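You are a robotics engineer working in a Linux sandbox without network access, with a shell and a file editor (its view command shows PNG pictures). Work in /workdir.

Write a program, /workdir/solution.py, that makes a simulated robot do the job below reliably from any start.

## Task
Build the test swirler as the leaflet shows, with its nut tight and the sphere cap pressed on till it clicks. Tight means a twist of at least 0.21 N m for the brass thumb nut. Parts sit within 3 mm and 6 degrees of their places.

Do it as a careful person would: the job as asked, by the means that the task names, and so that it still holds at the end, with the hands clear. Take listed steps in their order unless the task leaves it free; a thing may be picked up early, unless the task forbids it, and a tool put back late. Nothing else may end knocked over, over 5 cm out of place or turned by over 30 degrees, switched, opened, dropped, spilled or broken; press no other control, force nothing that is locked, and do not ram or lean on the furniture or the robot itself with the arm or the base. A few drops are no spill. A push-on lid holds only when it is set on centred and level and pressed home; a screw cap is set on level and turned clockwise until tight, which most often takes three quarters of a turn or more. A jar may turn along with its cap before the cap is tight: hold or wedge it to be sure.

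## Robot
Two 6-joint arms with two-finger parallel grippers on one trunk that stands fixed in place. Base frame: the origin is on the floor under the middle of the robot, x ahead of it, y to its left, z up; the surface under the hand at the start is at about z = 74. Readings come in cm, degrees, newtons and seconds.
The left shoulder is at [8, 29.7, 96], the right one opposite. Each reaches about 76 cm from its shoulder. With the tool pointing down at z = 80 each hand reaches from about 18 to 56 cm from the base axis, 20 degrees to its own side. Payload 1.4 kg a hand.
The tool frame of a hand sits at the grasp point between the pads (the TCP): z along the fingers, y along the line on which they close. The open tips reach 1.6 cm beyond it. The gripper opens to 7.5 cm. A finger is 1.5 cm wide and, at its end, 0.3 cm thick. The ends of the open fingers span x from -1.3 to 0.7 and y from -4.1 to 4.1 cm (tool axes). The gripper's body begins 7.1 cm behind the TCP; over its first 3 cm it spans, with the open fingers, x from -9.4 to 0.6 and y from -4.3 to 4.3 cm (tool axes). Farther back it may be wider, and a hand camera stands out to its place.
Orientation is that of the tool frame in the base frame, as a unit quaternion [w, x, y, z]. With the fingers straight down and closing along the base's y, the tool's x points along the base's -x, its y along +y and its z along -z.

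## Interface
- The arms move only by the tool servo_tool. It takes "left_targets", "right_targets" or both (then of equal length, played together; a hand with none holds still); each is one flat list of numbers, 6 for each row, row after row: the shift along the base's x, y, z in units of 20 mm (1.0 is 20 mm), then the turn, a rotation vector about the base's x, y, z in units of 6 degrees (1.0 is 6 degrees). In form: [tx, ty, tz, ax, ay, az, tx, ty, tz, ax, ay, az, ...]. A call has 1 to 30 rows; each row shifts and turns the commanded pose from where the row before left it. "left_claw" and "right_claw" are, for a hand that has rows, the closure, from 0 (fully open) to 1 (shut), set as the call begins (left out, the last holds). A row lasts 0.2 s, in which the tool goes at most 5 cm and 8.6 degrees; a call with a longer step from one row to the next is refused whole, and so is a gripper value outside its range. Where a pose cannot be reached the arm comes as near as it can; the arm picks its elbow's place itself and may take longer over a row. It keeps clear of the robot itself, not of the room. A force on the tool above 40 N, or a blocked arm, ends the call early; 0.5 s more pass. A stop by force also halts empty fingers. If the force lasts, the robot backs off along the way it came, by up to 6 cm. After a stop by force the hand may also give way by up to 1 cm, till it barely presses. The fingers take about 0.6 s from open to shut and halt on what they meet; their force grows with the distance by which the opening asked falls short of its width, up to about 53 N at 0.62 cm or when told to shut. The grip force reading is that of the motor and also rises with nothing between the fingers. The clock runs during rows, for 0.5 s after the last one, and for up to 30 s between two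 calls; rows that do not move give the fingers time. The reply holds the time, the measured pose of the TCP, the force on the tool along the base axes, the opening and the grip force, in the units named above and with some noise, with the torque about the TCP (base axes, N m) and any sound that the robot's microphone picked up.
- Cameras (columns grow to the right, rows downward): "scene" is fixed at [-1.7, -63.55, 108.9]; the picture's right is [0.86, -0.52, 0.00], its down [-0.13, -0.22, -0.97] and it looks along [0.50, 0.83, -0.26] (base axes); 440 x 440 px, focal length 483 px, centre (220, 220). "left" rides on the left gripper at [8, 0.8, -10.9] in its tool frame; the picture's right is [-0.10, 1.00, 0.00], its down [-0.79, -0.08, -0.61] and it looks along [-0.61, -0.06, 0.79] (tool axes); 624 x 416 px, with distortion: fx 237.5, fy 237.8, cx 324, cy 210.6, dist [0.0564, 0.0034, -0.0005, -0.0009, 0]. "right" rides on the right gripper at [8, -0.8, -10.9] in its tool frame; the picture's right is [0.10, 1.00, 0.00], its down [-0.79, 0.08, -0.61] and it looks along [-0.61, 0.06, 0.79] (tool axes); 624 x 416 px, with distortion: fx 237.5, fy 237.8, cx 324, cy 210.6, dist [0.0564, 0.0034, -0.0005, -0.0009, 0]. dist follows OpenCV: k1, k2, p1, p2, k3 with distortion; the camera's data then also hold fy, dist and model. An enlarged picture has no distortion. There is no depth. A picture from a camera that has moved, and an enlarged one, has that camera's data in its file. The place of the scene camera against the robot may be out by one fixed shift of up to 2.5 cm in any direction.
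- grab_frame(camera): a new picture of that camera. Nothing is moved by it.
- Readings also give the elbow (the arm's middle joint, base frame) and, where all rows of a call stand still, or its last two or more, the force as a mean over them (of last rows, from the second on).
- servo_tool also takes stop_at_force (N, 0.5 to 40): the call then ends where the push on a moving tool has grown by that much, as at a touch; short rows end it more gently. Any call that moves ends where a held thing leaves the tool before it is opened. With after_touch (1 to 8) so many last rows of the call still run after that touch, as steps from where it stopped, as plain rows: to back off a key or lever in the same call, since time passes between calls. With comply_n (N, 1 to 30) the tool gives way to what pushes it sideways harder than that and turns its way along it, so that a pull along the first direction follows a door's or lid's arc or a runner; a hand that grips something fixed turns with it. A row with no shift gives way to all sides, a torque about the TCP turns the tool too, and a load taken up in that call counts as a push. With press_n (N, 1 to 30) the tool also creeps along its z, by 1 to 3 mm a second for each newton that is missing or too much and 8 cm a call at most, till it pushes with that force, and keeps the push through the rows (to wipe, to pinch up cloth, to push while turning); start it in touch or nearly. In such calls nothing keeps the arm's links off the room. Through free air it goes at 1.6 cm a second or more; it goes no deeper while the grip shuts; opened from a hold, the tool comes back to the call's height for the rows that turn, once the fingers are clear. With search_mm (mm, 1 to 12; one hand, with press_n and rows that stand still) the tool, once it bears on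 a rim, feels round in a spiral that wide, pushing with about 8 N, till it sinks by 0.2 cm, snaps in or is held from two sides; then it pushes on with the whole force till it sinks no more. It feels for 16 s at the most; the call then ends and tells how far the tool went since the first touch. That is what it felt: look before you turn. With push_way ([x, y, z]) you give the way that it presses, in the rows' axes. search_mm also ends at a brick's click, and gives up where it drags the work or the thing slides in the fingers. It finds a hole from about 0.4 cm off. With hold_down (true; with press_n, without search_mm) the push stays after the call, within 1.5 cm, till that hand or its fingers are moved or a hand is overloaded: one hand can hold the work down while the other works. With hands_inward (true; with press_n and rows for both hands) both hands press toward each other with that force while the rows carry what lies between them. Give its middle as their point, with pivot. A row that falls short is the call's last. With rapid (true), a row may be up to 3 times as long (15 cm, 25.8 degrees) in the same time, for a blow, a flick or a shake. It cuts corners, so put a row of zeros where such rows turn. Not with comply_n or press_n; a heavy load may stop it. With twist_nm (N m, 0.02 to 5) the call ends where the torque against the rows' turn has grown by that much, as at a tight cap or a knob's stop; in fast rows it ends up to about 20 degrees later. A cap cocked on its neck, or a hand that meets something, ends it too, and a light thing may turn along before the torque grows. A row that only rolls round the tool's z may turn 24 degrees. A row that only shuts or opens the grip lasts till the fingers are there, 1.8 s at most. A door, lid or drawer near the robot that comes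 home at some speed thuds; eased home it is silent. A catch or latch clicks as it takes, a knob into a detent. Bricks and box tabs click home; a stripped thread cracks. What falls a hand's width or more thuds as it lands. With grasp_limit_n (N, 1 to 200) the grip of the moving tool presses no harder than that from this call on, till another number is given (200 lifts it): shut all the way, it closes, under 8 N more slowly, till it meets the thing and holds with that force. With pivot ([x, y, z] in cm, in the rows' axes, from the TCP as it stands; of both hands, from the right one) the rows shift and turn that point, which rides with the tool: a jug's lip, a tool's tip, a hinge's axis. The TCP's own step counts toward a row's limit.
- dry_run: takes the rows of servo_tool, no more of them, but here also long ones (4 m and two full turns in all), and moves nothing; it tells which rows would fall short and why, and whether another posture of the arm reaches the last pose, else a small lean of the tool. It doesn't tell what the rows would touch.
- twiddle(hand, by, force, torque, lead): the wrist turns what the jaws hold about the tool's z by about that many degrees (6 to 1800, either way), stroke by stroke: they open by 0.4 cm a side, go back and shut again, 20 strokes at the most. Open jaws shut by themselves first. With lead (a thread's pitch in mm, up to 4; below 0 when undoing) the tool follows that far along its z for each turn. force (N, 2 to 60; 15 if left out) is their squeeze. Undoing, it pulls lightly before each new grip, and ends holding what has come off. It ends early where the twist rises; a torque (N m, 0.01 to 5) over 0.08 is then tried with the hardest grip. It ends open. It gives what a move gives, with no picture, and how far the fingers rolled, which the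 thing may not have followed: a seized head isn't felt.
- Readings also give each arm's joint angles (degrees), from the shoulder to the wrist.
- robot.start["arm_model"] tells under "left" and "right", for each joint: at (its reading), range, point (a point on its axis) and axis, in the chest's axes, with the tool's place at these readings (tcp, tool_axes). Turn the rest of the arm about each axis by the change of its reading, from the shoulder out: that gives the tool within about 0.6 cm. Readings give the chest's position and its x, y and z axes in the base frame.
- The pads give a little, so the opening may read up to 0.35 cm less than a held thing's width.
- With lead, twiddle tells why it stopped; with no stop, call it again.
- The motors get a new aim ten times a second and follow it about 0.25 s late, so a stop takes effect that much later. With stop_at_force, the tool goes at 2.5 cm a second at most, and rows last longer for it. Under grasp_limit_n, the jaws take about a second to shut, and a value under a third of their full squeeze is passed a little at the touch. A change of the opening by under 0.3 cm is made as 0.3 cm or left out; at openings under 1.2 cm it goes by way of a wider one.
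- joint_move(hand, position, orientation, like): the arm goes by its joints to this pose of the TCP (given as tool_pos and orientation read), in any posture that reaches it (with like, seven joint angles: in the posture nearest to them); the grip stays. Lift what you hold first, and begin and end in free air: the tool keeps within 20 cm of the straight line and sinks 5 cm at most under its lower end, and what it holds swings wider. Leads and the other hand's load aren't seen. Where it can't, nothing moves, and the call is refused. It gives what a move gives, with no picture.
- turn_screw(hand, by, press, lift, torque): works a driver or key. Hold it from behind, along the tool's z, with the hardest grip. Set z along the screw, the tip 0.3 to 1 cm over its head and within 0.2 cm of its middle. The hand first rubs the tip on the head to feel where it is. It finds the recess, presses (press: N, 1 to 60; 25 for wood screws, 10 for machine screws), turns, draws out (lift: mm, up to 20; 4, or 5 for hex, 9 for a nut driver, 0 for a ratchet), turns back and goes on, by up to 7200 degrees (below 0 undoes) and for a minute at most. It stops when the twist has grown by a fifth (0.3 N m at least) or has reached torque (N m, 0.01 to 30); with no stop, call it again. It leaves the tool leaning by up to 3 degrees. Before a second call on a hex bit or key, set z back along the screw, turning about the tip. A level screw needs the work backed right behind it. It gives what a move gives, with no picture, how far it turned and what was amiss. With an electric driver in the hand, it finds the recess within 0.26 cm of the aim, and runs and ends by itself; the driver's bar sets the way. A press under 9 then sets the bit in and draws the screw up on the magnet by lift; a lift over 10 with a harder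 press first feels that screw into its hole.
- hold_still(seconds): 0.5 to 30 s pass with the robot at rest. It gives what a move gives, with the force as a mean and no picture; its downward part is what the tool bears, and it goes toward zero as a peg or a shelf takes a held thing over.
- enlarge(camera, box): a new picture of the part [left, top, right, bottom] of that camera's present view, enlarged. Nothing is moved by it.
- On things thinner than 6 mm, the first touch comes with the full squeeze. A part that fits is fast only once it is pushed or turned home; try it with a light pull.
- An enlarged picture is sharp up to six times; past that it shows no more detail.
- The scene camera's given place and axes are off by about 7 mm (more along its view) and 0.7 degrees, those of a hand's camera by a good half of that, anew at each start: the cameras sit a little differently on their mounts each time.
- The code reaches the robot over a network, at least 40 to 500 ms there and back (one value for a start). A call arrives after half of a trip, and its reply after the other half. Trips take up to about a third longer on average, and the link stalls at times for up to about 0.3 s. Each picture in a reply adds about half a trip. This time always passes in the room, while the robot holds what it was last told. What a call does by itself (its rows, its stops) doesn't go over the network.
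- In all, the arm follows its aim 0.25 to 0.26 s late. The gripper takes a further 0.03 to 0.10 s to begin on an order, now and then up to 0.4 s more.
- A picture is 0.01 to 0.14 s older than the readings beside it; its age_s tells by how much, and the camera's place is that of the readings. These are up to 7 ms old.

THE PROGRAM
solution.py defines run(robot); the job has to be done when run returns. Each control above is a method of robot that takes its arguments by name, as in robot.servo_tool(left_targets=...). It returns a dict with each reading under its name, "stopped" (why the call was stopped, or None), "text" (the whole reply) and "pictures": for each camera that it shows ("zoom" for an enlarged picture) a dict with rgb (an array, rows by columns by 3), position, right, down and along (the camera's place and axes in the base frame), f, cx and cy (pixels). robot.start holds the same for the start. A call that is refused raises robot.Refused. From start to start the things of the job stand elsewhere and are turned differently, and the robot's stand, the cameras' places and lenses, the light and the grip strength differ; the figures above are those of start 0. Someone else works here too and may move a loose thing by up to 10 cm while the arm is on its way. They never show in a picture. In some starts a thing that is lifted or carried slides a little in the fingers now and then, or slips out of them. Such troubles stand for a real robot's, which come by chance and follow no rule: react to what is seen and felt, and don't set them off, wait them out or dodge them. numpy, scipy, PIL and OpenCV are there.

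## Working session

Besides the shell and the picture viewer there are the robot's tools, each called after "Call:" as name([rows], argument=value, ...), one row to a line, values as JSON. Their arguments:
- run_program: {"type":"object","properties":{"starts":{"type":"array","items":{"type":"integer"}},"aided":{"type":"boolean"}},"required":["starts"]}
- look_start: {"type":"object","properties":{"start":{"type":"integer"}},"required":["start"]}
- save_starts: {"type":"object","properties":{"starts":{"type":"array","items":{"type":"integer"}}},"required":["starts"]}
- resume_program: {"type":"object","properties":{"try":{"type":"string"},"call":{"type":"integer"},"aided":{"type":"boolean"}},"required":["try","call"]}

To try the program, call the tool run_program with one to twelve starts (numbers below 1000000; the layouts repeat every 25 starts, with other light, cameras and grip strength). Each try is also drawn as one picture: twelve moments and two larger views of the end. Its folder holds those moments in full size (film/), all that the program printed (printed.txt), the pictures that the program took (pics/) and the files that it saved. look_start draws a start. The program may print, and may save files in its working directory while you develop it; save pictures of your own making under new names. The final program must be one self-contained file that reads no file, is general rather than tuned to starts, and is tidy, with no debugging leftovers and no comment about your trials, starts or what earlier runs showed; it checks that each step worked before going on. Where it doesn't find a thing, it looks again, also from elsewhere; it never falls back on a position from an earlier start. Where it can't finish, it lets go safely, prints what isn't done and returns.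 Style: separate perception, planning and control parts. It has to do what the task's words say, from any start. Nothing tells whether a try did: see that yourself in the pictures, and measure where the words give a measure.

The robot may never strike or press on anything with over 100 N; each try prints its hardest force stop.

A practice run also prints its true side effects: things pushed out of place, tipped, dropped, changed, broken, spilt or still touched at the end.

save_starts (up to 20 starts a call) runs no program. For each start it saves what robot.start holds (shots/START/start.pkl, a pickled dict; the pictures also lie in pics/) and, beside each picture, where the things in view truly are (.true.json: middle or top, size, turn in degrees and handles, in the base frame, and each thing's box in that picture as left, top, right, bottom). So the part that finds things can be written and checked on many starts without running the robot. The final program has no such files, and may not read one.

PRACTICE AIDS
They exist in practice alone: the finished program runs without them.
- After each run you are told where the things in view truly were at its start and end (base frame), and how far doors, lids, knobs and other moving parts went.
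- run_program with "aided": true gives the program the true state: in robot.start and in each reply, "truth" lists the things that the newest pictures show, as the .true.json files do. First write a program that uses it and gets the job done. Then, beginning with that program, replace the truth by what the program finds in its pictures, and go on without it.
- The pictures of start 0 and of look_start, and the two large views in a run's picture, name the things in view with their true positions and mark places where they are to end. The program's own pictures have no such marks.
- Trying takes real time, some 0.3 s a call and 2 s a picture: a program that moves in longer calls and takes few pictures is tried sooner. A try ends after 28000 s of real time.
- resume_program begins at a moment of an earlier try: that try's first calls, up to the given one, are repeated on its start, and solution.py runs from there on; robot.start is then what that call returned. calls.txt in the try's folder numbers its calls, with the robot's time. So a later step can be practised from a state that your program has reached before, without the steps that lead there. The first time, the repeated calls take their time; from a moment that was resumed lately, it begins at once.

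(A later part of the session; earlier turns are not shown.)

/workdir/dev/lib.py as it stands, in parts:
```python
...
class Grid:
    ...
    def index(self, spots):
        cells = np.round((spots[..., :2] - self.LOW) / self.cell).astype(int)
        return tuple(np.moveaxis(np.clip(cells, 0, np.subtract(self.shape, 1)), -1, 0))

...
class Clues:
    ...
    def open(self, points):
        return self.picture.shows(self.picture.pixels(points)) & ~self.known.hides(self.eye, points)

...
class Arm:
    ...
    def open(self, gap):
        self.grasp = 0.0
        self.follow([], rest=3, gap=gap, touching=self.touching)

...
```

```bash
cd /workdir && cat dev/build.sh dev/brief.sh dev/tail.py dev/plan.py dev/stray.py; cat dev/exp2.py | head -60; cat /tmp/sub.py
```

```text
#!/bin/bash
# build.sh            dev solution;  build.sh RUN N  resume from state;  build.sh final
cd /workdir
cat src/[a-z]_*.py dev/tail.py > dev/lib.py
if [ "$1" = final ]; then cat src/[a-z]_*.py | grep -vE '^\s*(note|shown)\(' > solution.py
elif [ -n "$1" ]; then (cat dev/lib.py; echo "RESUME=('/workdir/runs/$1',$2)") > solution.py
else (cat dev/lib.py; echo "RESUME=None") > solution.py; fi
python3 -c "import ast;ast.parse(open('solution.py').read())"
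#!/bin/bash
# one line per move
for d in "$@"; do echo "=== $d"; python3 - $d <<'PY'
import sys,re
out=[];tw=[]
for l in open(sys.argv[1]+'/notes.txt'):
    p=l.split()
    if len(p)<2 or not p[0].isdigit(): out.append('\n'+l.rstrip()); continue
    v=lambda i=0:[float(x) for x in re.findall(r'\[([^\]]*)\]',l)[i].replace(',',' ').split()]
    if p[1]=='==':
        m=re.match(r'\d+ == (.*?) \[(\S+) (\S+) \S+\] (\w)\w+ cost (\S+) w (\S+) lean (\S+) (\S+) to (.*)',l)
        to=m[9] if m[9][0]!='[' else '(%.0f,%.0f,%.0f)'%tuple(v(1)[i] for i in (0,1,5))
        out.append('\n%s %s(%.0f,%.0f)%s c%.1f w%.1f l%.0f/%.0f >%s'%(p[0],m[1].split()[-1],float(m[2]),float(m[3]),m[4],float(m[5]),float(m[6]),float(m[7]),float(m[8]),to.split()[-1]))
    elif p[1]=='in': out.append(' in%.1f'%v()[2])
    elif p[1]=='home': out.append(' h%.1f'%v()[2])
    elif p[1]=='seated': out.append(' s'+('None' if p[2]=='None' else '(%.2f %.2f %.2f %.0f)'%(*v()[:3],max(map(abs,v()[3:]))))+(' turned %s gain %.2f'%(p[8],max(v(1))) if len(p)>9 else ''))
    elif p[1] in('!!','STOP','HEARD','pressed','*'): out.append(' {'+l.strip()[:110]+'}')
    elif p[1]=='##' and p[2]=='end': out.append('\n'+l.strip())
    elif p[1]=='fit' and p[2]=='held':
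        s=v()
        if max(map(abs,s[:3]))>.25 or abs(s[4])>3.5: out.append(' slid(%.2f %.2f %.0f)'%(s[0],s[2],s[4]))
print(''.join(out))
PY
done


# ---- development harness ----
import pickle, os, time, traceback, sys
np.set_printoptions(precision=2, suppress=True, linewidth=170)
SPY = None
def fmt(x): return '['+' '.join('%.2f'%v for v in np.ravel(x))+']' if isinstance(x,np.ndarray) else '%.2f'%x if isinstance(x,float) else str(x)
def note(*a):
    if SPY is None: return
    with open('notes.txt','a') as f: print(SPY.n,*map(fmt,a),file=f)
def drawn(pic,shape,T,covers=None,gain=1.3,im=None,col=(0,255,0)):
    if im is None: im=np.clip(pic.rgb*gain,0,255).astype(np.uint8)
    eye=pic.camera[:3,3]; s=placed(T,shape.edges(apply(inv(T),eye),6/pic.scale(T[:3,3])))
    if covers is not None: s=s[~covers.hides(eye,s[:,:3])]
    for u,v in pic.pixels(s[:,:3]):
        if abs(u)<5000 and abs(v)<5000: cv2.circle(im,(int(u*16),int(v*16)),10,col,-1,cv2.LINE_AA,4)
    return im
def shown(picture,f,name,*a):
    if SPY is None: return
    note('  fit',name,f.support,f.count,*a)
    os.makedirs('fits',exist_ok=True)
    im=drawn(picture,f.shape,f.pose,f.covers); cv2.putText(im,'%d %s %.2f'%(SPY.n,name,f.support),(4,400),0,.6,(255,255,0),2)
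    cv2.imwrite('fits/%04d_%s.jpg'%(SPY.n,name.split()[-1]),im[...,::-1])
class Spy:
    def __init__(s,robot,n=0): s.r=robot; s.start=robot.start; s.Refused=robot.Refused; s.log=[]; s.n=n; s.clock=0; s.truth=robot.start.get('truth')
    def __getattr__(s,name):
        def f(**kw):
            r=getattr(s.r,name)(**kw); s.n+=1; s.clock=r.get('clock',s.clock); s.truth=r.get('truth',s.truth)
            s.log.append((s.n,name,kw,{a:b for a,b in r.items() if a!='pictures'}))
            if r.get('heard'): note('HEARD',r['heard'])
            return r
        return f
FIXED={k.name:k for k in (PLATE,RACK,*ORDER)}; FIXED['nowhere']=Thing.NOWHERE
_S={}
def lazy_surroundings(t,h):
    k=hash(h.tobytes())
    if k not in _S: _S[k]=Surroundings(t,h.astype(float))
    return _S[k]
class Saver(pickle.Pickler):
    def persistent_id(s,o):
        if isinstance(o,Spy): return 'robot'
        if isinstance(o,(Kind,np.ndarray)):
            for k,v in FIXED.items():
                if o is v: return k
    def reducer_override(s,o):
        if isinstance(o,Surroundings): return lazy_surroundings,(o.table,o.heights.astype(np.uint8))
        if isinstance(o,Picture): o.__dict__.pop('slopes',None); o.__dict__.pop('grain',None)
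        return NotImplemented
class Loader(pickle.Unpickler):
    robot=None
    def persistent_load(s,k): return s.robot if k=='robot' else FIXED[k]
    def find_class(s,m,n): return globals()[n] if n in globals() and not m.startswith(('numpy','scipy','builtins','collections','copyreg')) else super().find_class(m,n)
def keep(o,fn):
    me=sys.modules.get(Job.__module__)
    if me is None or getattr(me,'Job',None) is not Job:
        import types; me=sys.modules[Job.__module__]=types.ModuleType(Job.__module__); me.__dict__.update(globals())
    with open(fn,'wb') as f: Saver(f).dump(o)
def fetch(fn,robot=None):
    with open(fn,'rb') as f:
        l=Loader(f); l.robot=robot; return l.load()
def revive(folder,n,robot=None):
    if robot is None:
        robot=Spy(type('R',(),dict(start={},Refused=KeyError))())
    robot.start=fetch(folder+'/start.pkl'); robot.n=n
    return fetch('%s/s%d.pkl'%(folder,n),robot)
def spied(cls,name,before=None):
    plain=getattr(cls,name)
    def f(self,*a,**k):
        before(self,*a,**k); return plain(self,*a,**k)
    setattr(cls,name,f)
def _advance(job):
    if SPY is None: return
    note('## clock',SPY.clock,'cpu',time.process_time(),(job.steps_left() or [['end']])[0][0]); keep(job,'s%d.pkl'%SPY.n)
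def _carry(h,m):
    t=m.transfer
    note('==',t.thing.kind.name,t.thing.middle,t.hand,'cost',t.cost,'w',t.grip.width+(t.opening<1)*10,'lean',lean(t.thing.pose@t.grip.pose@POINTING_DOWN),lean(t.grip.pose@POINTING_DOWN),'to',m.target.host.kind.name if m.target.host else to_step(m.target.places[0]))
def _survey(e,views):
    if SPY is not None: keep(views,'views%d.pkl'%SPY.n)
spied(Job,'advance',_advance); spied(Handler,'carry',_carry); spied(Eyes,'survey',_survey)
def _search(s,*a):
    if SPY is not None: keep((s.kind,[(c.picture,c.view.picture,c.view.hand,c.view.read) for c in s.clues],s.world,a),'search%d.pkl'%SPY.n)
spied(Search,'near',_search)
DEPTH=[0]
def eyed(name):
    plain=getattr(Eyes,name)
    def f(self,*a,**k):
        if SPY is not None and not DEPTH[0]:
            os.makedirs('eyes',exist_ok=True); keep((self,a,k),'eyes/%04d_%s.pkl'%(SPY.n,name))
        DEPTH[0]+=1
        try: return plain(self,*a,**k)
        finally: DEPTH[0]-=1
    setattr(Eyes,name,f)
for _n in ('fingers','sight_plate','standing','identify','trace','locate','held','seated'): eyed(_n)
class Replay:
    Refused=KeyError
    def __init__(s,folder,n=0):
        import glob
        s.start=fetch(folder+'/start.pkl'); s.n=n; s.log={l[0]:l for l in pickle.load(open(folder+'/log.pkl','rb'))}
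        files=sorted((f for f in glob.glob(folder+'/pics/*.png') if '/000_' not in f),key=lambda f:int(f.split('/')[-1].split('_')[0]))
        calls=[k for k,l in s.log.items() if l[1] in ('enlarge','grab_frame')]
        s.files=dict(zip(calls,files[-len(calls):]))
    def data(s,n):
        import json
        f=s.files[n]; d=json.load(open(f[:-3]+'json')); d['rgb']=cv2.imread(f)[...,::-1].copy(); return d
    def __getattr__(s,name):
        def f(**kw):
            s.n+=1; _,was,kw0,r=s.log[s.n]; assert was==name,(s.n,was,name)
            if s.n in s.files: r=dict(r,pictures={'zoom' if name=='enlarge' else kw['camera']:s.data(s.n)})
            return r
        return f
_R={}
def look(fn):
    """eyes, args, kwargs of a saved measurement, with a robot that replays its pictures"""
    folder=os.path.dirname(os.path.dirname(fn))
    if folder not in _R: _R[folder]=Replay(folder)
    _R[folder].n=int(os.path.basename(fn)[:4]); return fetch(fn,_R[folder])
plain_run=run
def run(robot):
    global SPY
    SPY=Spy(robot)
    try:
        if RESUME:
            job=revive(*RESUME,SPY); Job.__new__=lambda c,*a:job if a else object.__new__(c); Job.__init__=lambda *a:None
        keep(SPY.start,'start.pkl')
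        plain_run(SPY)
    except Exception: note(traceback.format_exc()); traceback.print_exc()
    note('## end',SPY.clock,'cpu',time.process_time())
    pickle.dump(SPY.log,open('log.pkl','wb'))
"""dry planning on the explored worlds of earlier runs"""
import sys,glob,re; sys.path.insert(0,'/workdir/dev')
from lib import *
def explored(folder):
    ns=sorted(int(re.findall(r's(\d+)\.pkl',f)[0]) for f in glob.glob(folder+'/s[0-9]*.pkl'))
    for n in ns:
        j=revive(folder,n)
        if j.explored: break
    for t in j.world.things: t.__dict__.setdefault('aim_off',np.zeros(3)); t.last_host=t.last_pose=None
    j.handler.planner.setbacks=Counter(); j.world.leeway=0; return j
def step(j,kind,routes=True):
    P,W=j.handler.planner,j.world; t0=time.time(); m=j.strategy.next_move(kind); dt=time.time()-t0
    if not m and W.leeway<1.5: W.leeway+=.8; return step(j,kind,routes)
    if not m: return None,'NO MOVE %s'%kind.name
    t=m.transfer; th=t.thing; tool=th.pose@t.grip.pose; frm=th.middle
    place=(m.target.host.pose if m.target.host else np.eye(4))@P.placing(t.hand,th,t.grip,m.target)[1]; end=place@t.grip.pose; bad=''
    if routes:
        if P.route(t.hand,P.home(t.hand),raised(tool,3.5),t.grip.width+t.opening,[]) is None: bad+=' NOROUTE1'
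        up=P.way_out(th) if th is not W.plate else 2.5
        th.put(raised(th.pose,up))
        if P.route(t.hand,raised(tool,up),raised(end,m.target.travel+(1.5 if m.target.host else 2.5)),t.grip.width,[th]+W.carried_by(th)) is None: bad+=' NOROUTE2'
    if th.kind.off_balance(place)>1:
        i,T=th.kind.nearest_lie(place); place=shift(*apply(place,th.kind.middle)[:2],TABLE)@turn(z=heading((T@inv(th.kind.lies[i]))[:3,0]))@th.kind.lies[i]; bad+=' tip'
    th.put(place,m.target.host)
    to=m.target.host.kind.name[-5:] if m.target.host else '(%.0f,%.0f L%.0f)'%(*th.middle[:2],lean(th.pose))
    return m,'%s%s%.1f w%.1f%s %.0f/%.0f>%s%s%s'%(th.kind.name.split()[-1][:3],t.hand[0].upper(),t.cost,t.grip.width,'t'*(t.opening<1),lean(tool@POINTING_DOWN),lean(end@POINTING_DOWN),to.replace('plate','P').replace('rack','R'),bad,' %.0fs'%dt*(dt>8)+' lee%.1f'%W.leeway*(W.leeway>0))
def build(j,until=None):
    out=[]
    for kind in ORDER:
        if kind is until: break
        while j.strategy.loose(kind) and len(out)<45:
            m,s=step(j,kind,until is None); out.append(s)
            if not m: return out
    return out
if __name__=='__main__':
    for f in sys.argv[1:]:
        out=build(explored(f)); print(f,len(out),' | '.join(s for s in out if not re.match(r'vanL(0\.|1\.[0-4]).*>P$',s)),flush=True)
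import sys; sys.path.insert(0,'/workdir/dev')
from plan import *
rng=np.random.default_rng(int(sys.argv[1])); kinds=[k for k in ORDER if k.name.split()[-1] in sys.argv[3].split(',')]
for trial in range(int(sys.argv[2])):
    s=rng.choice([0,2,3,4,5,6,7,33,9,10,11]); kind=kinds[trial%len(kinds)]; fn='/tmp/pre_%d_%s.pkl'%(s,kind.name[-3:])
    if not os.path.exists(fn):
        j=explored('runs/024_start%d'%s); build(j,kind); keep(j,fn)
    j=fetch(fn,Spy(type('R',(),dict(start={},Refused=KeyError))())); W=j.world
    if kind is VANE:
        for _ in range(rng.integers(0,8)): step(j,VANE,False)
    th=j.strategy.loose(kind)[0]; origin=th.middle; th.lose()
    for _ in range(999):
        i=rng.integers(len(kind.lies)) if kind is not VANE and kind is not CAP else 0
        f=rng.uniform(); xy=(origin*f+W.plate.middle*(1-f))[:2]+rng.normal(size=2)*4
        z=TABLE+PLATE_TOP*(norm(xy-W.plate.middle[:2])<6.5 or RACK.shape.distance(apply(inv(W.rack.pose),[*xy,TABLE+.7]))<-.5)
        T=shift(*xy,z)@turn(z=rng.uniform(0,360))@kind.lies[i]
        if W.distance(apply(T,kind.points)+.03*UP).min()>0: break
    th.put(T); out=[]; t0=time.time()
    while th.host is None and len(out)<9:
        m,t=step(j,kind); out.append(t)
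        if not m: break
    print('OK ' if th.host else 'BAD',s,'L%.0f'%lean(T),T[:3,3].round(0),'d%.0f'%norm(xy-W.plate.middle[:2]),' | '.join(out),flush=True)

START=int(os.getcwd().split('start')[-1]) if 'start' in os.getcwd() else 0
RNG=np.random.default_rng(START)
def feel(arm,mm,force,goal,tag):
    t0=SPY.clock; before=difference(goal,arm.pose)
    r=arm.call('servo_tool',**{arm.hand+'_targets':[0]*18},press_n=force,search_mm=mm,push_way=[0,0,-1])
    arm.touching=False
    note('* FEEL',tag,'before',before[:3],'after',difference(goal,arm.pose),'t',SPY.clock-t0,'|',r['stopped'],'|',r['text'].split('chest axes')[1].split('\n',1)[-1].replace('\n',' '))
def lower_off(self,arm,goal,travel):
    kind=self.world.carried_by(arm)[0].kind; a=RNG.uniform(0,360); size=RNG.uniform(.28,.5)
    first=not getattr(self,'again',False); self.again=True
    if not first: return plain_lower(self,arm,goal,travel)
    off=shift(*(turn(z=a)[:3,0]*size))@goal
    arm.glide(raised(off,travel+1.3)); arm.glide(raised(off,travel+.45),.4); arm.settle(raised(off,travel+.45))
    inside=raised(off,max(travel-1.5,-.3))
    arm.glide(raised(off,travel-.5),.25,touching=True)
    feel(arm,6,6 if kind is not CAP else 8,goal,'%s off %.2f travel %.1f'%(kind.name,size,travel))
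    if difference(goal,arm.pose)[2]>travel-.2: return False
    here=arm.pose; low=raised(here,goal[2,3]-here[2,3]-.3)
    if kind in (SHROUD,PLUG): low=raised(off if kind is SHROUD else goal,-.3)
    arm.glide(low,.5,stop_at_force=12,touching=True); note('home',difference(goal,arm.pose))
    if kind in (SHROUD,PLUG): feel(arm,5,6,goal,kind.name+' at home')
    return difference(goal,arm.pose)[2]<.45
plain_lower=Handler.lower
def exp_feel(job):
    Handler.lower=lower_off
    spied(Handler,'insert',lambda h,*a:setattr(h,'again',False))
    job.work()
def from_truth(t,kind):
    return shift(*t['centre'])@turn(z=t['yaw'])@turn(**{'x' if kind is VANE else 'y':t['tilt']})@shift(z=-kind.height/2)
def exp_drop(job):
    h,S,W=job.handler,job.strategy,job.world; fallen=[]
    plain_loose=S.loose; Strategy.loose=lambda s,k:[t for t in plain_loose(k) if t not in fallen]
    count=0
    for step in range(40):
      try:
        if not job.explored or any(t.missing for t in W.things) or job.in_hand(): job.advance(); continue
        kinds=[k for k in ORDER if S.loose(k)]
        if not kinds: break
        kind=kinds[0]; m=S.next_move(kind)
        if m is None: fallen+=S.loose(kind); continue
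        th=m.transfer.thing
        if m.target.host is not W.plate or (kind is HUB and START%2) or (kind is VANE and RNG.uniform()<.4): h.carry(m); continue
        arm=h.arm(m.transfer.hand); h.take(arm,th,m.transfer.grip); origin=th.middle
        place=h.best_place(arm,th,m.target); hover=raised(W.plate.pose@place@inv(th.local),m.target.travel+3)
        if h.planner.joint_room(arm.hand,hover)<1: hover=raised(hover,-1.5)
        way=h.planner.route(arm.hand,arm.pose,hover,arm.gap,[th])
        k=RNG.integers(1,len(way)+1); arm.follow(way[:k],rest=0); at=th.middle; th.lose()
        arm.follow(way[k:k+2],gap=arm.gap+.8,rest=5,lift=0); arm.heard=''
        h.rise(arm); arm.open(FULL_GAP); target=np.r_[at[:2],TABLE+1.5]
        tools=job.scout.viewpoints(arm,target); d=unit((tools@h.eyes.calibration.mount(arm.hand))[:,:3,3]-target); ch=[0]
        while len(ch)<4: ch.append(np.argmax(norm(d[:,None]-d[ch],axis=2).min(1)))
        pics=[]; known=None
        for T in tools[ch]:
            h.travel(arm,T); whole=arm.picture(); known=known or SPY.truth
            ring_=target+np.array([[11,0,0],[-11,0,0],[0,11,0],[0,-11,0]])
            pics.append((whole,arm.picture(ring_),arm.read,arm.hand))
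        SPY.grab_frame(camera='scene'); truth={(t['name'],*t['centre']):t for t in known+SPY.truth}.values()
        word={'neck plug':'plug','sphere cap':'cap'}.get(kind.name,kind.name)
        others=[t.middle for t in W.all(kind) if not t.missing]+[np.zeros(3)]
def sub(f,*pairs):
    s=open('/workdir/src/'+f).read()
    for a,b in zip(pairs[::2],pairs[1::2]):
        assert s.count(a)==1,(f,a,s.count(a)); s=s.replace(a,b)
    open('/workdir/src/'+f,'w').write(s)
def between(f,a,b,new):
    s=open('/workdir/src/'+f).read(); i=s.index(a); j=s.index(b,i) if b else len(s)
    open('/workdir/src/'+f,'w').write(s[:i]+new+s[j:])
```

```bash
cd /workdir && python3 - <<'E'
s=open('dev/brief.sh').read()
a=s.index("    elif p[1]=='seated'"); b=s.index("    elif p[1] in('!!'")
s=s[:a]+'''    elif p[1]=='seated': out.append(' s'+(p[2] if p[2] in('None','False') else '(%.2f %.2f %.2f %.0f)'%(*v()[:3],max(map(abs,v()[3:])))))
    elif p[1]=='screwed': out.append(' turned %s gain %.2f'%(p[2],max(v())))
'''+s[b:]
open('dev/brief.sh','w').write(s)
E
dev/build.sh && (time python3 dev/plan.py runs/024_start0 runs/024_start7 > /tmp/pl1.txt 2>&1 &  time python3 dev/plan.py runs/024_start2 runs/024_start10 > /tmp/pl2.txt 2>&1; wait); cat /tmp/pl1.txt /tmp/pl2.txt; ls runs | tail -30
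```

```text
runs/024_start0 19 hubL1.9 w2.0 35/35>P | vanL1.9 w3.6 0/0>P | vanL0.8 w3.6 15/15>R | vanL1.9 w3.6 0/0>P | vanL1.5 w3.6 15/15>R | vanL2.1 w0.5 25/25>P | shrL1.5 w5.2 25/25>P | pluL1.0 w2.2 15/15>P | colR0.8 w2.2 0/0>(28,-8 L0) | colL0.6 w2.2 0/0>P | nutL0.3 w3.0 0/0>P | capL2.5 w2.0 35/52>(36,-3 L0) | capL0.8 w2.0 0/0>P
runs/024_start7 19 plaL0.9 w0.8 15/15>(41,7 L0) | hubL1.9 w2.0 35/35>P | vanL1.8 w3.6 0/0>P | plaL1.0 w0.8 0/0>(41,7 L0) | shrL1.5 w5.2 35/35>P | pluL2.0 w2.2 42/42>P | colL0.6 w2.2 0/0>P | nutR1.6 w3.0 25/25>P | capR0.6 w1.8 0/0>(31,-14 L87) | capL2.7 w2.0 35/52>(33,-1 L0) | capL0.7 w2.0 0/0>P
runs/024_start2 18 hubL1.9 w2.0 35/35>P | vanL1.8 w3.6 0/0>P | plaL1.0 w0.8 0/0>(45,13 L0) | shrL1.7 w5.2 42/42>P | pluL0.4 w2.2 0/0>P | colL0.6 w2.2 0/0>P | nutL0.2 w3.0 0/0>P | capR0.8 w1.8 0/0>(27,-1 L87) | capL2.3 w2.0 48/39>(28,17 L0) | capL0.7 w2.0 0/0>P
runs/024_start10 21 capL1.1 w1.8 0/0>(35,4 L87) | plaL1.2 w0.8 15/15>(46,16 L0) | hubL1.4 w2.0 25/25>P | vanL0.7 w3.6 15/15>R | vanL0.7 w3.6 15/15>R | vanL1.6 w0.5 15/15>P | vanL1.0 w3.6 25/25>R | vanL2.0 w3.6 0/0>P | shrL1.6 w5.2 35/35>P | pluL0.5 w2.2 0/0>P | colL0.5 w2.2 0/0>P | nutL0.3 w3.0 0/0>P | capR3.0 w2.0 35/52>(40,1 L0) 10s | capL0.7 w2.0 0/0>P
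020_start8
021_start8
022_start0
022_start1
022_start7
022_start9
023_start9
024_start0
024_start1
024_start10
024_start11
024_start2
024_start3
024_start33
024_start4
024_start5
024_start6
024_start7
024_start9
025_start0
025_start10
025_start11
025_start2
025_start3
025_start4
025_start5
025_start6
025_start8
025_start9
026_start1
real	1m13.430s
user	1m9.481s
sys	0m0.504s

real	1m18.864s
user	2m23.129s
sys	0m1.012s
```

```bash
cd /workdir && cat src/f_fit.py src/i_search.py
```

```text
# =============================================================================
# Perception: pictures, and fitting a known shape to their edges
# =============================================================================

class Picture:
    """One picture with its lens and the pose that its camera is believed to have."""

    def __init__(self, data, camera):
        self.rgb, self.camera = data['rgb'], camera
        self.size = np.array(self.rgb.shape[1::-1])
        self.focal = np.array([data['f'], data.get('fy', data['f'])])
        self.centre = np.array([data['cx'], data['cy']]) - 0.5
        self.dist = np.array(data.get('dist', np.zeros(5)), float)

    @cached_property
    def slopes(self):
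        tone = cv2.GaussianBlur(np.log(self.rgb.astype(np.float32) + 20), (0, 0), 0.7)
        return [cv2.Sobel(tone, cv2.CV_32F, *d, scale=1 / 8) for d in ((1, 0), (0, 1))]

    @cached_property
    def noise(self):
        return max(float(np.median(np.sqrt((self.slopes[0] ** 2).mean(2)))), 1e-3)

    def pixels(self, points):
        """Where points of the base frame show."""
        p = apply(inv(self.camera), points)
        depth = np.maximum(p[..., 2], 0.1)
        x, y = p[..., 0] / depth, p[..., 1] / depth
        k1, k2, p1, p2, k3 = self.dist
        r2 = x * x + y * y
        grow = 1 + r2 * (k1 + r2 * (k2 + r2 * k3))
        return self.centre + self.focal * np.stack(
            [x * grow + 2 * p1 * x * y + p2 * (r2 + 2 * x * x),
             y * grow + p1 * (r2 + 2 * y * y) + 2 * p2 * x * y], -1)

    def shows(self, pixels, border=4):
        return ((pixels > border) & (pixels < self.size - 1 - border)).all(-1)

    def frame_round(self, points):
        """A box of the picture's proportions that holds the points."""
        pixels = np.clip(self.pixels(points), 0, self.size)
        low, high = pixels.min(0), pixels.max(0)
        size = self.size * np.clip(((high - low) / self.size).max(), 1 / 5, 0.7)
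        corner = np.clip((low + high - size) / 2, 0, self.size - size)
        return [int(v) for v in (*corner, *(corner + size))]

    def scale(self, point):
        """Pixels per cm at a point."""
        return self.focal[0] / max(apply(inv(self.camera), point)[2], 3.0)

    def edges_across(self, pixels, normals, offsets):
        """Strength (0 to 1) and exact offset of the edges met along each normal."""
        along = normals[:, ::-1] * [1, -1]
        slope = 0
        for side in (-3, -1.5, 0, 1.5, 3):
            spots = pixels[:, None] + side * along[:, None] + offsets[:, None] * normals[:, None]
            for k in (0, 1):
                taken = cv2.remap(self.slopes[k], spots.astype(np.float32), None, cv2.INTER_CUBIC)
                slope = slope + taken * normals[:, k, None, None] / 5
        slope = np.sqrt((slope ** 2).mean(2))
        before, after = np.roll(slope, 1, 1), np.roll(slope, -1, 1)
        peak = (slope > before) & (slope >= after) & (slope > 1.5 * self.noise)
        peak[:, [0, -1]] = False
        bend = np.where(peak, before - 2 * slope + after, -1)
        exact = offsets + (offsets[1] - offsets[0]) * (before - after) / (2 * bend)
        return peak * slope ** 2 / (slope ** 2 + (3.5 * self.noise) ** 2), exact

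    @cached_property
    def grain(self):
        """At each pixel, how clearly an edge runs there and which way, as a vector of twice its angle."""
        gx, gy = self.slopes
        xx, xy, yy = (gx * gx).mean(2), (gx * gy).mean(2), (gy * gy).mean(2)
        return cv2.GaussianBlur(np.dstack([xx - yy, 2 * xy]) / (xx + yy + (5 * self.noise) ** 2)[..., None],
                                (0, 0), 2.0)

    def agreement(self, pixels, normals):
        """For each set of edge samples: how well they lie on like-running edges."""
        nx, ny = normals.T
        pixels = np.array_split(pixels.astype(np.float32), 1 + len(pixels) // 30000)
        found = np.vstack([cv2.remap(self.grain, some, None, cv2.INTER_NEAREST) for some in pixels])
        return found.reshape(len(found), -1) @ np.stack([nx * nx - ny * ny, 2 * nx * ny], 1).ravel() / len(nx)

    def best_shift(self, pixels, normals, reach):
        """The shift in the picture, up to reach, that lays most samples on like-running edges."""
        few = slice(None, None, 1 + len(pixels) // 400)
        steps = np.arange(-reach, reach + 1, 2.0 + reach // 60)
        shifts = np.array(list(itertools.product(steps, steps)))
        score = self.agreement(shifts[:, None] + pixels[few], normals[few])
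        return shifts[np.argmax(score * (1 - 0.15 * (shifts ** 2).sum(1) / reach ** 2))]


class Fit:
    """A shape's pose as fitted to pictures, and the share of its edges that were found."""

    GRID = 0.25
    STAGES = ((4, 1), (2.5, 12), (1.3, 40), (0.8, 60), (0.7, 1))  # width in pixels, tries
    SHARPNESS = 1  # a higher one gives faint edges less weight

    def __init__(self, picture, shape, guess, doubt, covers=None):
        """doubt: how far off the guess may be along and about its own axes (one sigma)."""
        self.picture, self.shape, self.guess, self.covers = picture, shape, guess, covers
        self.doubt = np.maximum(np.array(doubt, float), 1e-3)
        self.step, self.support, self.count = np.zeros(6), 0.0, 0
        self.information = np.zeros((6, 6))
        self.random = np.random.default_rng(0)
        loose = picture.scale(guess[:3, 3]) * self.doubt[:3].max()
        if loose > 3 and self.STAGES is Fit.STAGES:
            self._jump(min(2.5 * loose, 90))
        for width, tries in self.STAGES:
            if width <= max(2.5, loose):
                self._settle(width, tries)

    @property
    def pose(self):
        return self.guess @ from_step(self.step)

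    def _samples(self):
        """Visible edge samples: their points, pixels, normals, and pixel motion per unit of step."""
        picture, T = self.picture, self.pose
        eye = picture.camera[:3, 3]
        local = self.shape.edges(apply(inv(T), eye), 5 / picture.scale(T[:3, 3]))
        samples = placed(T, local)
        pixels = picture.pixels(samples[:, :3])
        keep = picture.shows(pixels)
        if self.covers is not None and keep.any():
            keep[keep] = ~self.covers.hides(eye, samples[keep, :3])
        local, samples, pixels = local[keep], samples[keep], pixels[keep]
        along = unit(picture.pixels(samples[:, :3] + 0.01 * samples[:, 3:]) - pixels)
        motion = [picture.pixels(apply(self.guess @ from_step(self.step + d), local[:, :3])) - pixels
                  for d in 1e-3 * np.eye(6)]
        return local[:, :3], pixels, along[:, ::-1] * [1, -1], np.stack(motion, -1) / 1e-3

    def _jump(self, reach):
        _, pixels, normals, motion = self._samples()
        if len(pixels) >= 10:
            wanted = np.tile(self.picture.best_shift(pixels, normals, reach), len(pixels))
            J = motion.reshape(-1, 6)
            noise = len(pixels) * 1.0
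            self.step += np.linalg.solve(J.T @ J / noise + np.diag(self.doubt ** -2),
                                         J.T @ wanted / noise)

    def _survey(self, width, reach):
        """Along each sample's normal: how much edge lies within about width pixels, and where."""
        _, pixels, normals, motion = self._samples()
        if len(pixels) < 8:
            return None
        offsets = np.arange(-reach, reach + 0.01, self.GRID)
        strength, exact = self.picture.edges_across(pixels, normals, offsets)
        strength, sigma = strength ** self.SHARPNESS, width / self.GRID
        near, pull = (gaussian_filter1d(a, sigma, axis=1, mode='constant') * sigma * 2.507
                      for a in (strength, strength * exact))
        J = np.einsum('nk,nkj->nj', normals, motion)

        def lookup(table, steps):
            columns = np.clip(np.round((steps @ J.T + reach) / self.GRID), 0, len(offsets) - 1)
            return table[np.arange(len(J)), columns.astype(int)]

        return J, partial(lookup, near), partial(lookup, pull / (near + 1e-9))

    def _settle(self, width, tries):
        """Pulls the samples to the edges within about width pixels, from several beginnings."""
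        survey = self._survey(width, np.ceil(3 * width + (6 if tries > 1 else 1)))
        if survey is None:
            self.support, self.count = 0.0, 0
            return
        J, near, pull = survey
        variance, prior = 6 * width ** 2, np.diag(self.doubt ** -2)
        scatter = np.linalg.cholesky(inv(6 * J.T @ J / len(J) / 2.5 ** 2 + prior))
        steps = self.random.normal(size=(tries, 6)) @ scatter.T
        steps[0] = 0
        for _ in range(10):
            weight = (1 - 0.25 / (near(steps) + 0.25)) / variance
            stiffness = (weight[:, None] * J.T) @ J
            push = (weight * pull(steps)) @ J - prior @ self.step
            steps = np.linalg.solve(stiffness + prior, push[..., None])[..., 0]
        hits = np.minimum(near(steps), 1)
        best = np.argmax(hits.sum(1) - 3 * (((self.step + steps) / self.doubt) ** 2).sum(1))
        self.step = self.step + steps[best]
        self.information, self.support, self.count = stiffness[best], hits[best].mean(), len(J)


def fused(fits, doubt, unmodelled):
    """The step that suits fits to several pictures, all from one guess; each picture may be off by unmodelled."""
    weights = [inv(inv(fit.information + 1e-4 * np.eye(6)) + np.diag(np.square(unmodelled))) for fit in fits]
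    return np.linalg.solve(np.diag(np.power(doubt, -2.0)) + sum(weights),
                           sum(weight @ fit.step for weight, fit in zip(weights, fits)))


class GripFit(Fit):
    """A fit of a part between the pads; the frame's z runs along the line of sight, where little can be told."""

    STAGES = ((2.5, 1), (1.3, 20), (0.8, 20), (0.7, 1))
    DOUBT, GOOD = (0.12, 0.04, 0.02, 0.4, 1.5, 0.4), 0.42
    SLIDES, TIPS = np.arange(0.2, 2.2, 0.04), range(-12, 13, 2)

    def __init__(self, picture, shape, guess, covers):
        super().__init__(picture, shape, guess, self.DOUBT, covers)

    def slid_guesses(self, down, count=3):
        """The poses, well apart, to which the part has most likely slid; down is in the frame's axes."""
        points, _, normals, _ = self._samples()
        if len(points) < 8:
            return []
        few = slice(None, None, 1 + len(points) // 120)
        shifts = np.array([slide * down + [aside, 0, 0] for slide in self.SLIDES for aside in (-0.05, 0, 0.05)])
        steps = np.array([(*shift, 0, tip, 0) for tip in self.TIPS for shift in shifts])
        pixels = np.vstack([self.picture.pixels(apply(self.guess, apply(turn(y=tip), points[few]) + shifts[:, None]))
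                            for tip in self.TIPS])
        score, guesses = self.picture.agreement(pixels, normals[few]) * np.exp(-(steps[:, 4] / 25) ** 2), []
        for _ in range(count):
            best = np.argmax(score)
            guesses.append(self.guess @ from_step(steps[best]))
            score[abs(pixels[:, ::4] - pixels[best, ::4]).max((1, 2)) < 7] = -1
        return guesses


class EdgeOnFit(GripFit):
    """For a flat part seen edge on, only its few short cross edges tell how it has slid."""

    DOUBT, GOOD = (0.08, 0, 0.02, 0, 1.0, 0), 0.35
    SHARPNESS = 3

    def _samples(self):
        points, pixels, normals, motion = super()._samples()
        across = abs((normals * unit(motion[..., 0])).sum(1)) > 0.3
        return points[across], pixels[across], normals[across], motion[across]


# =============================================================================
# Perception: finding a part that lies anyhow
# =============================================================================

class Clues:
    """The edges in a picture that no known thing accounts for, sorted by the way they run."""

    WAYS = 12
    SLACK = 0.22  # how far a known edge may show from its place

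    def __init__(self, picture, view, known, spot):
        """view: the whole picture from the same place. known: the shape of all known things."""
        self.picture, self.view, self.known, self.scale = picture, view, known, picture.scale(spot)
        self.eye = picture.camera[:3, 3]
        slopes = [np.clip(20 * slope / picture.noise, -3e4, 3e4).astype(np.int16) for slope in picture.slopes]
        edges = (cv2.Canny(*slopes, 100, 180, L2gradient=True) > 0) & (norm(picture.grain, axis=2) > 0.45)
        way = np.arctan2(picture.grain[..., 1], picture.grain[..., 0]) * self.WAYS / (2 * np.pi)
        drawn = np.zeros((self.WAYS,) + edges.shape, bool)
        drawn[self.indices(known.edges(self.eye, 2 / self.scale))] = True
        for k, some in enumerate(drawn):
            edges &= (abs(wrap(way - k, self.WAYS)) > 2) | (self.away(some) > self.SLACK)
        self.edges = edges
        self.distances = np.stack([self.away(edges & (abs(wrap(way - k, self.WAYS)) < 1.3))
                                   for k in range(self.WAYS)])
        self.distances[:, [0, -1]] = self.distances[:, :, [0, -1]] = 9

    def away(self, pixels):
        return cv2.distanceTransform((~pixels).astype(np.uint8), cv2.DIST_L2, 3).clip(0, 999) / self.scale

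    def indices(self, samples):
        """The way, the row and the column of edge samples."""
        pixels = self.picture.pixels(samples[..., :3])
        dx, dy = np.moveaxis(self.picture.pixels(samples[..., :3] + 0.01 * samples[..., 3:]) - pixels, -1, 0)
        columns, rows = np.moveaxis(np.clip(pixels + 0.5, 0, self.picture.size - 1).astype(int), -1, 0)
        return np.round(np.arctan2(dx, -dy) * self.WAYS / np.pi).astype(int) % self.WAYS, rows, columns

    def match(self, samples, tolerance):
        """For each edge sample, from 0 to 1: whether it lies on a clue."""
        return 1 / (1 + (self.distances[self.indices(samples)] / tolerance) ** 2)

    def open(self, points):
        return self.picture.shows(self.picture.pixels(points)) & ~self.known.hides(self.eye, points)

    def tinted(self, kind, points):
        return np.isin(self.view.names[self.view.look(points)[1]], [View.NAMES.index(name) for name in kind.tints])

    def promise(self, kind, points):
        """How well the clues and the colour round some points would suit a part's middle."""
        blurred = cv2.GaussianBlur(self.edges.astype(np.float32), (0, 0), 0.6 * kind.reach * self.scale)
        density = blurred[self.indices(np.c_[points, 0 * points])[1:]] * self.scale * kind.reach
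        return ((0.1 + np.minimum(density, 1) * self.picture.shows(self.picture.pixels(points)))
                * (0.3 + self.tinted(kind, points)))


class Search:
    """Draws poses by chance where there are clues, and improves ever fewer of them."""

    SIGHTS = Rotation.random(400, random_state=0).apply(UP)
    ROUNDS = ((3000, 12, 0.3), (600, 40, 0.22), (200, 60, 0.16), (80, 80, 0.12))  # poses, tries, tolerance
    DOUBT = np.repeat([0.2, 4], 3)
    UNMODELLED = np.repeat([0.15, 0.3], 3)

    def __init__(self, kind, clues, world):
        self.kind, self.clues, self.world = kind, clues, world
        self.random = np.random.default_rng(0)
        self.shape = Group([(kind.shape, shift(*-kind.middle))])  # all poses here are those of its middle
        self.points = kind.points - kind.middle
        outlines = [self.shape.edges(25 * sight, max(0.2, kind.reach / 14)) for sight in self.SIGHTS]
        self.outlines = np.array([edges[np.linspace(0, len(edges) - 1, 60).astype(int)] for edges in outlines])

    def near(self, spot, radius, hunches):
        """How sure (0 to 1) the likeliest pose near a spot is, and that pose; hunches are poses to try as well."""
        poses = self.first_draw(spot, radius, 120000)
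        scores = self.scores(poses, 0.4, 4)
        for count, tries, tolerance in self.ROUNDS:
            poses = self.best(poses, scores, count, 0.4)
            for size in (1.3 * tolerance, 0.6 * tolerance):
                poses, scores = self.improved(poses, tries, size, tolerance)
        guesses = [*self.best(poses, scores, 10, 1.0), *(T @ shift(*self.kind.middle) for T in hunches)]
        found = [self.fitted(T) for T in guesses]
        note('  found', *[x for s, T in sorted(found, key=lambda p: -p[0])[:3] for x in (s, T[:3, 3], lean(T))])
        for _ in range(2):
            found = [self.fitted(max(found, key=lambda pair: pair[0])[1])]
        return found[0][0], found[0][1] @ shift(*-self.kind.middle)

    def first_draw(self, spot, radius, count):
        """Half of the poses are as the part would lie on a level top, half are turned anyhow."""
        points = self.random.uniform(-1, 1, (4 * count, 3)) * [radius, radius, 7] + (*spot[:2], TABLE + 7)
        likely = (np.prod([clues.promise(self.kind, points) for clues in self.clues], 0) ** 1.5
                  * np.exp((TABLE - points[:, 2]) / 5) * (1e-6 + self.world.surroundings.may_hold(points)))
        poses = np.tile(np.eye(4), (count, 1, 1))
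        poses[:, :3, 3] = self.random.choice(points, count, p=likely / likely.sum())
        poses[:, :3, :3] = Rotation.random(count, random_state=0).as_matrix()
        headings = Rotation.from_rotvec(self.random.uniform(0, 7, (count // 2, 1)) * UP).as_matrix()
        poses[1::2, :3, :3] = headings @ self.random.choice(np.array(self.kind.lies), count // 2)[:, :3, :3]
        return poses

    def scores(self, poses, tolerance, every):
        if len(poses) > 10000:
            return np.hstack([self.scores(some, tolerance, every) for some in np.array_split(poses, 20)])
        back, middles, total = poses[:, :3, :3].transpose(0, 2, 1), poses[:, None, :3, 3], 0
        for clues in self.clues:
            sights = (back * (clues.eye - middles)).sum(2)
            outlines = self.outlines[(sights @ self.SIGHTS.T).argmax(1), ::every]
            samples = np.dstack([outlines[..., :3] @ back + middles, outlines[..., 3:] @ back])
            total += clues.match(samples, tolerance).mean(1)
        return total * np.interp(self.kind.off_balance(poses), (3, 12), (1.12, 1))

    def improved(self, poses, tries, size, tolerance):
        """For each pose the best of some tries near it, and its score."""
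        steps = self.random.normal(size=(len(poses), tries, 6)) * size * (np.arange(tries) / tries)[:, None] ** 0.5
        tried = np.repeat(poses[:, None], tries, 1)
        turns = Rotation.from_rotvec(steps[..., 3:].reshape(-1, 3) / (0.8 * self.kind.reach)).as_matrix()
        tried[..., :3, :3] = turns.reshape(-1, tries, 3, 3) @ tried[..., :3, :3]
        tried[..., :3, 3] += steps[..., :3]
        scores = self.scores(tried.reshape(-1, 4, 4), tolerance, 1 + (tolerance > 0.2)).reshape(-1, tries)
        return tried[np.arange(len(poses)), scores.argmax(1)], scores.max(1)

    def plausible(self, poses, slack):
        """Less than 1 for poses that float, lie inside something, or lean against nothing."""
        points = self.points @ poses[:, :3, :3].transpose(0, 2, 1) + poses[:, None, :3, 3]
        things, table = self.world.distance(points), points[..., 2].min(1) - TABLE
        unpropped = (self.kind.off_balance(poses) > 25 * slack) & (things.min(1) > slack)
        return (np.interp(abs(np.minimum(things.min(1).clip(0), table)), (slack, slack + 1), (1, 0.5))
                * np.interp((things < 0).mean(1), (0.35, 0.7), (1, 0.3)) * np.where(unpropped, 0.7, 1)
                * np.where(self.world.surroundings.may_hold(poses[:, :3, 3]), 1, 0.6))

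    def best(self, poses, scores, count, apart):
        """The best poses that are unlike each other."""
        order = np.argsort(-scores)[:3 * count + 100]
        poses = poses[order[np.argsort(-scores[order] * self.plausible(poses[order], 0.5))]]
        marks = np.hstack([poses[:, :3, 3], poses[:, :3, 2] * self.kind.reach])
        neighbours, left = cKDTree(marks).query_ball_point(marks, apart), np.ones(len(poses), bool)
        for i, others in enumerate(neighbours):
            if left[i]:
                left[[j for j in others if j > i]] = False
        return poses[left][:count]

    def fitted(self, guess):
        """Fits a guess to each picture; gives how sure it is, and the pose that suits all pictures."""
        fits = [Fit(clues.picture, self.shape, guess, self.DOUBT, clues.known) for clues in self.clues]
        matches, tints = [], [[0]]
        for clues, fit in zip(self.clues, fits):
            samples = placed(fit.pose, self.shape.edges(apply(inv(fit.pose), clues.eye), 0.2))
            matches.append(np.where(clues.open(samples[:, :3]), clues.match(samples, 0.1), 0.35))
            points = apply(fit.pose, 0.85 * self.points)
            tints.append(clues.tinted(self.kind, points[clues.open(points)]))
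        T = guess @ from_step(fused(fits, self.DOUBT, self.UNMODELLED))
        return np.hstack(matches).mean() * min(np.hstack(tints).mean() / 0.6, 1) * self.plausible(T[None], 0.35)[0], T
```

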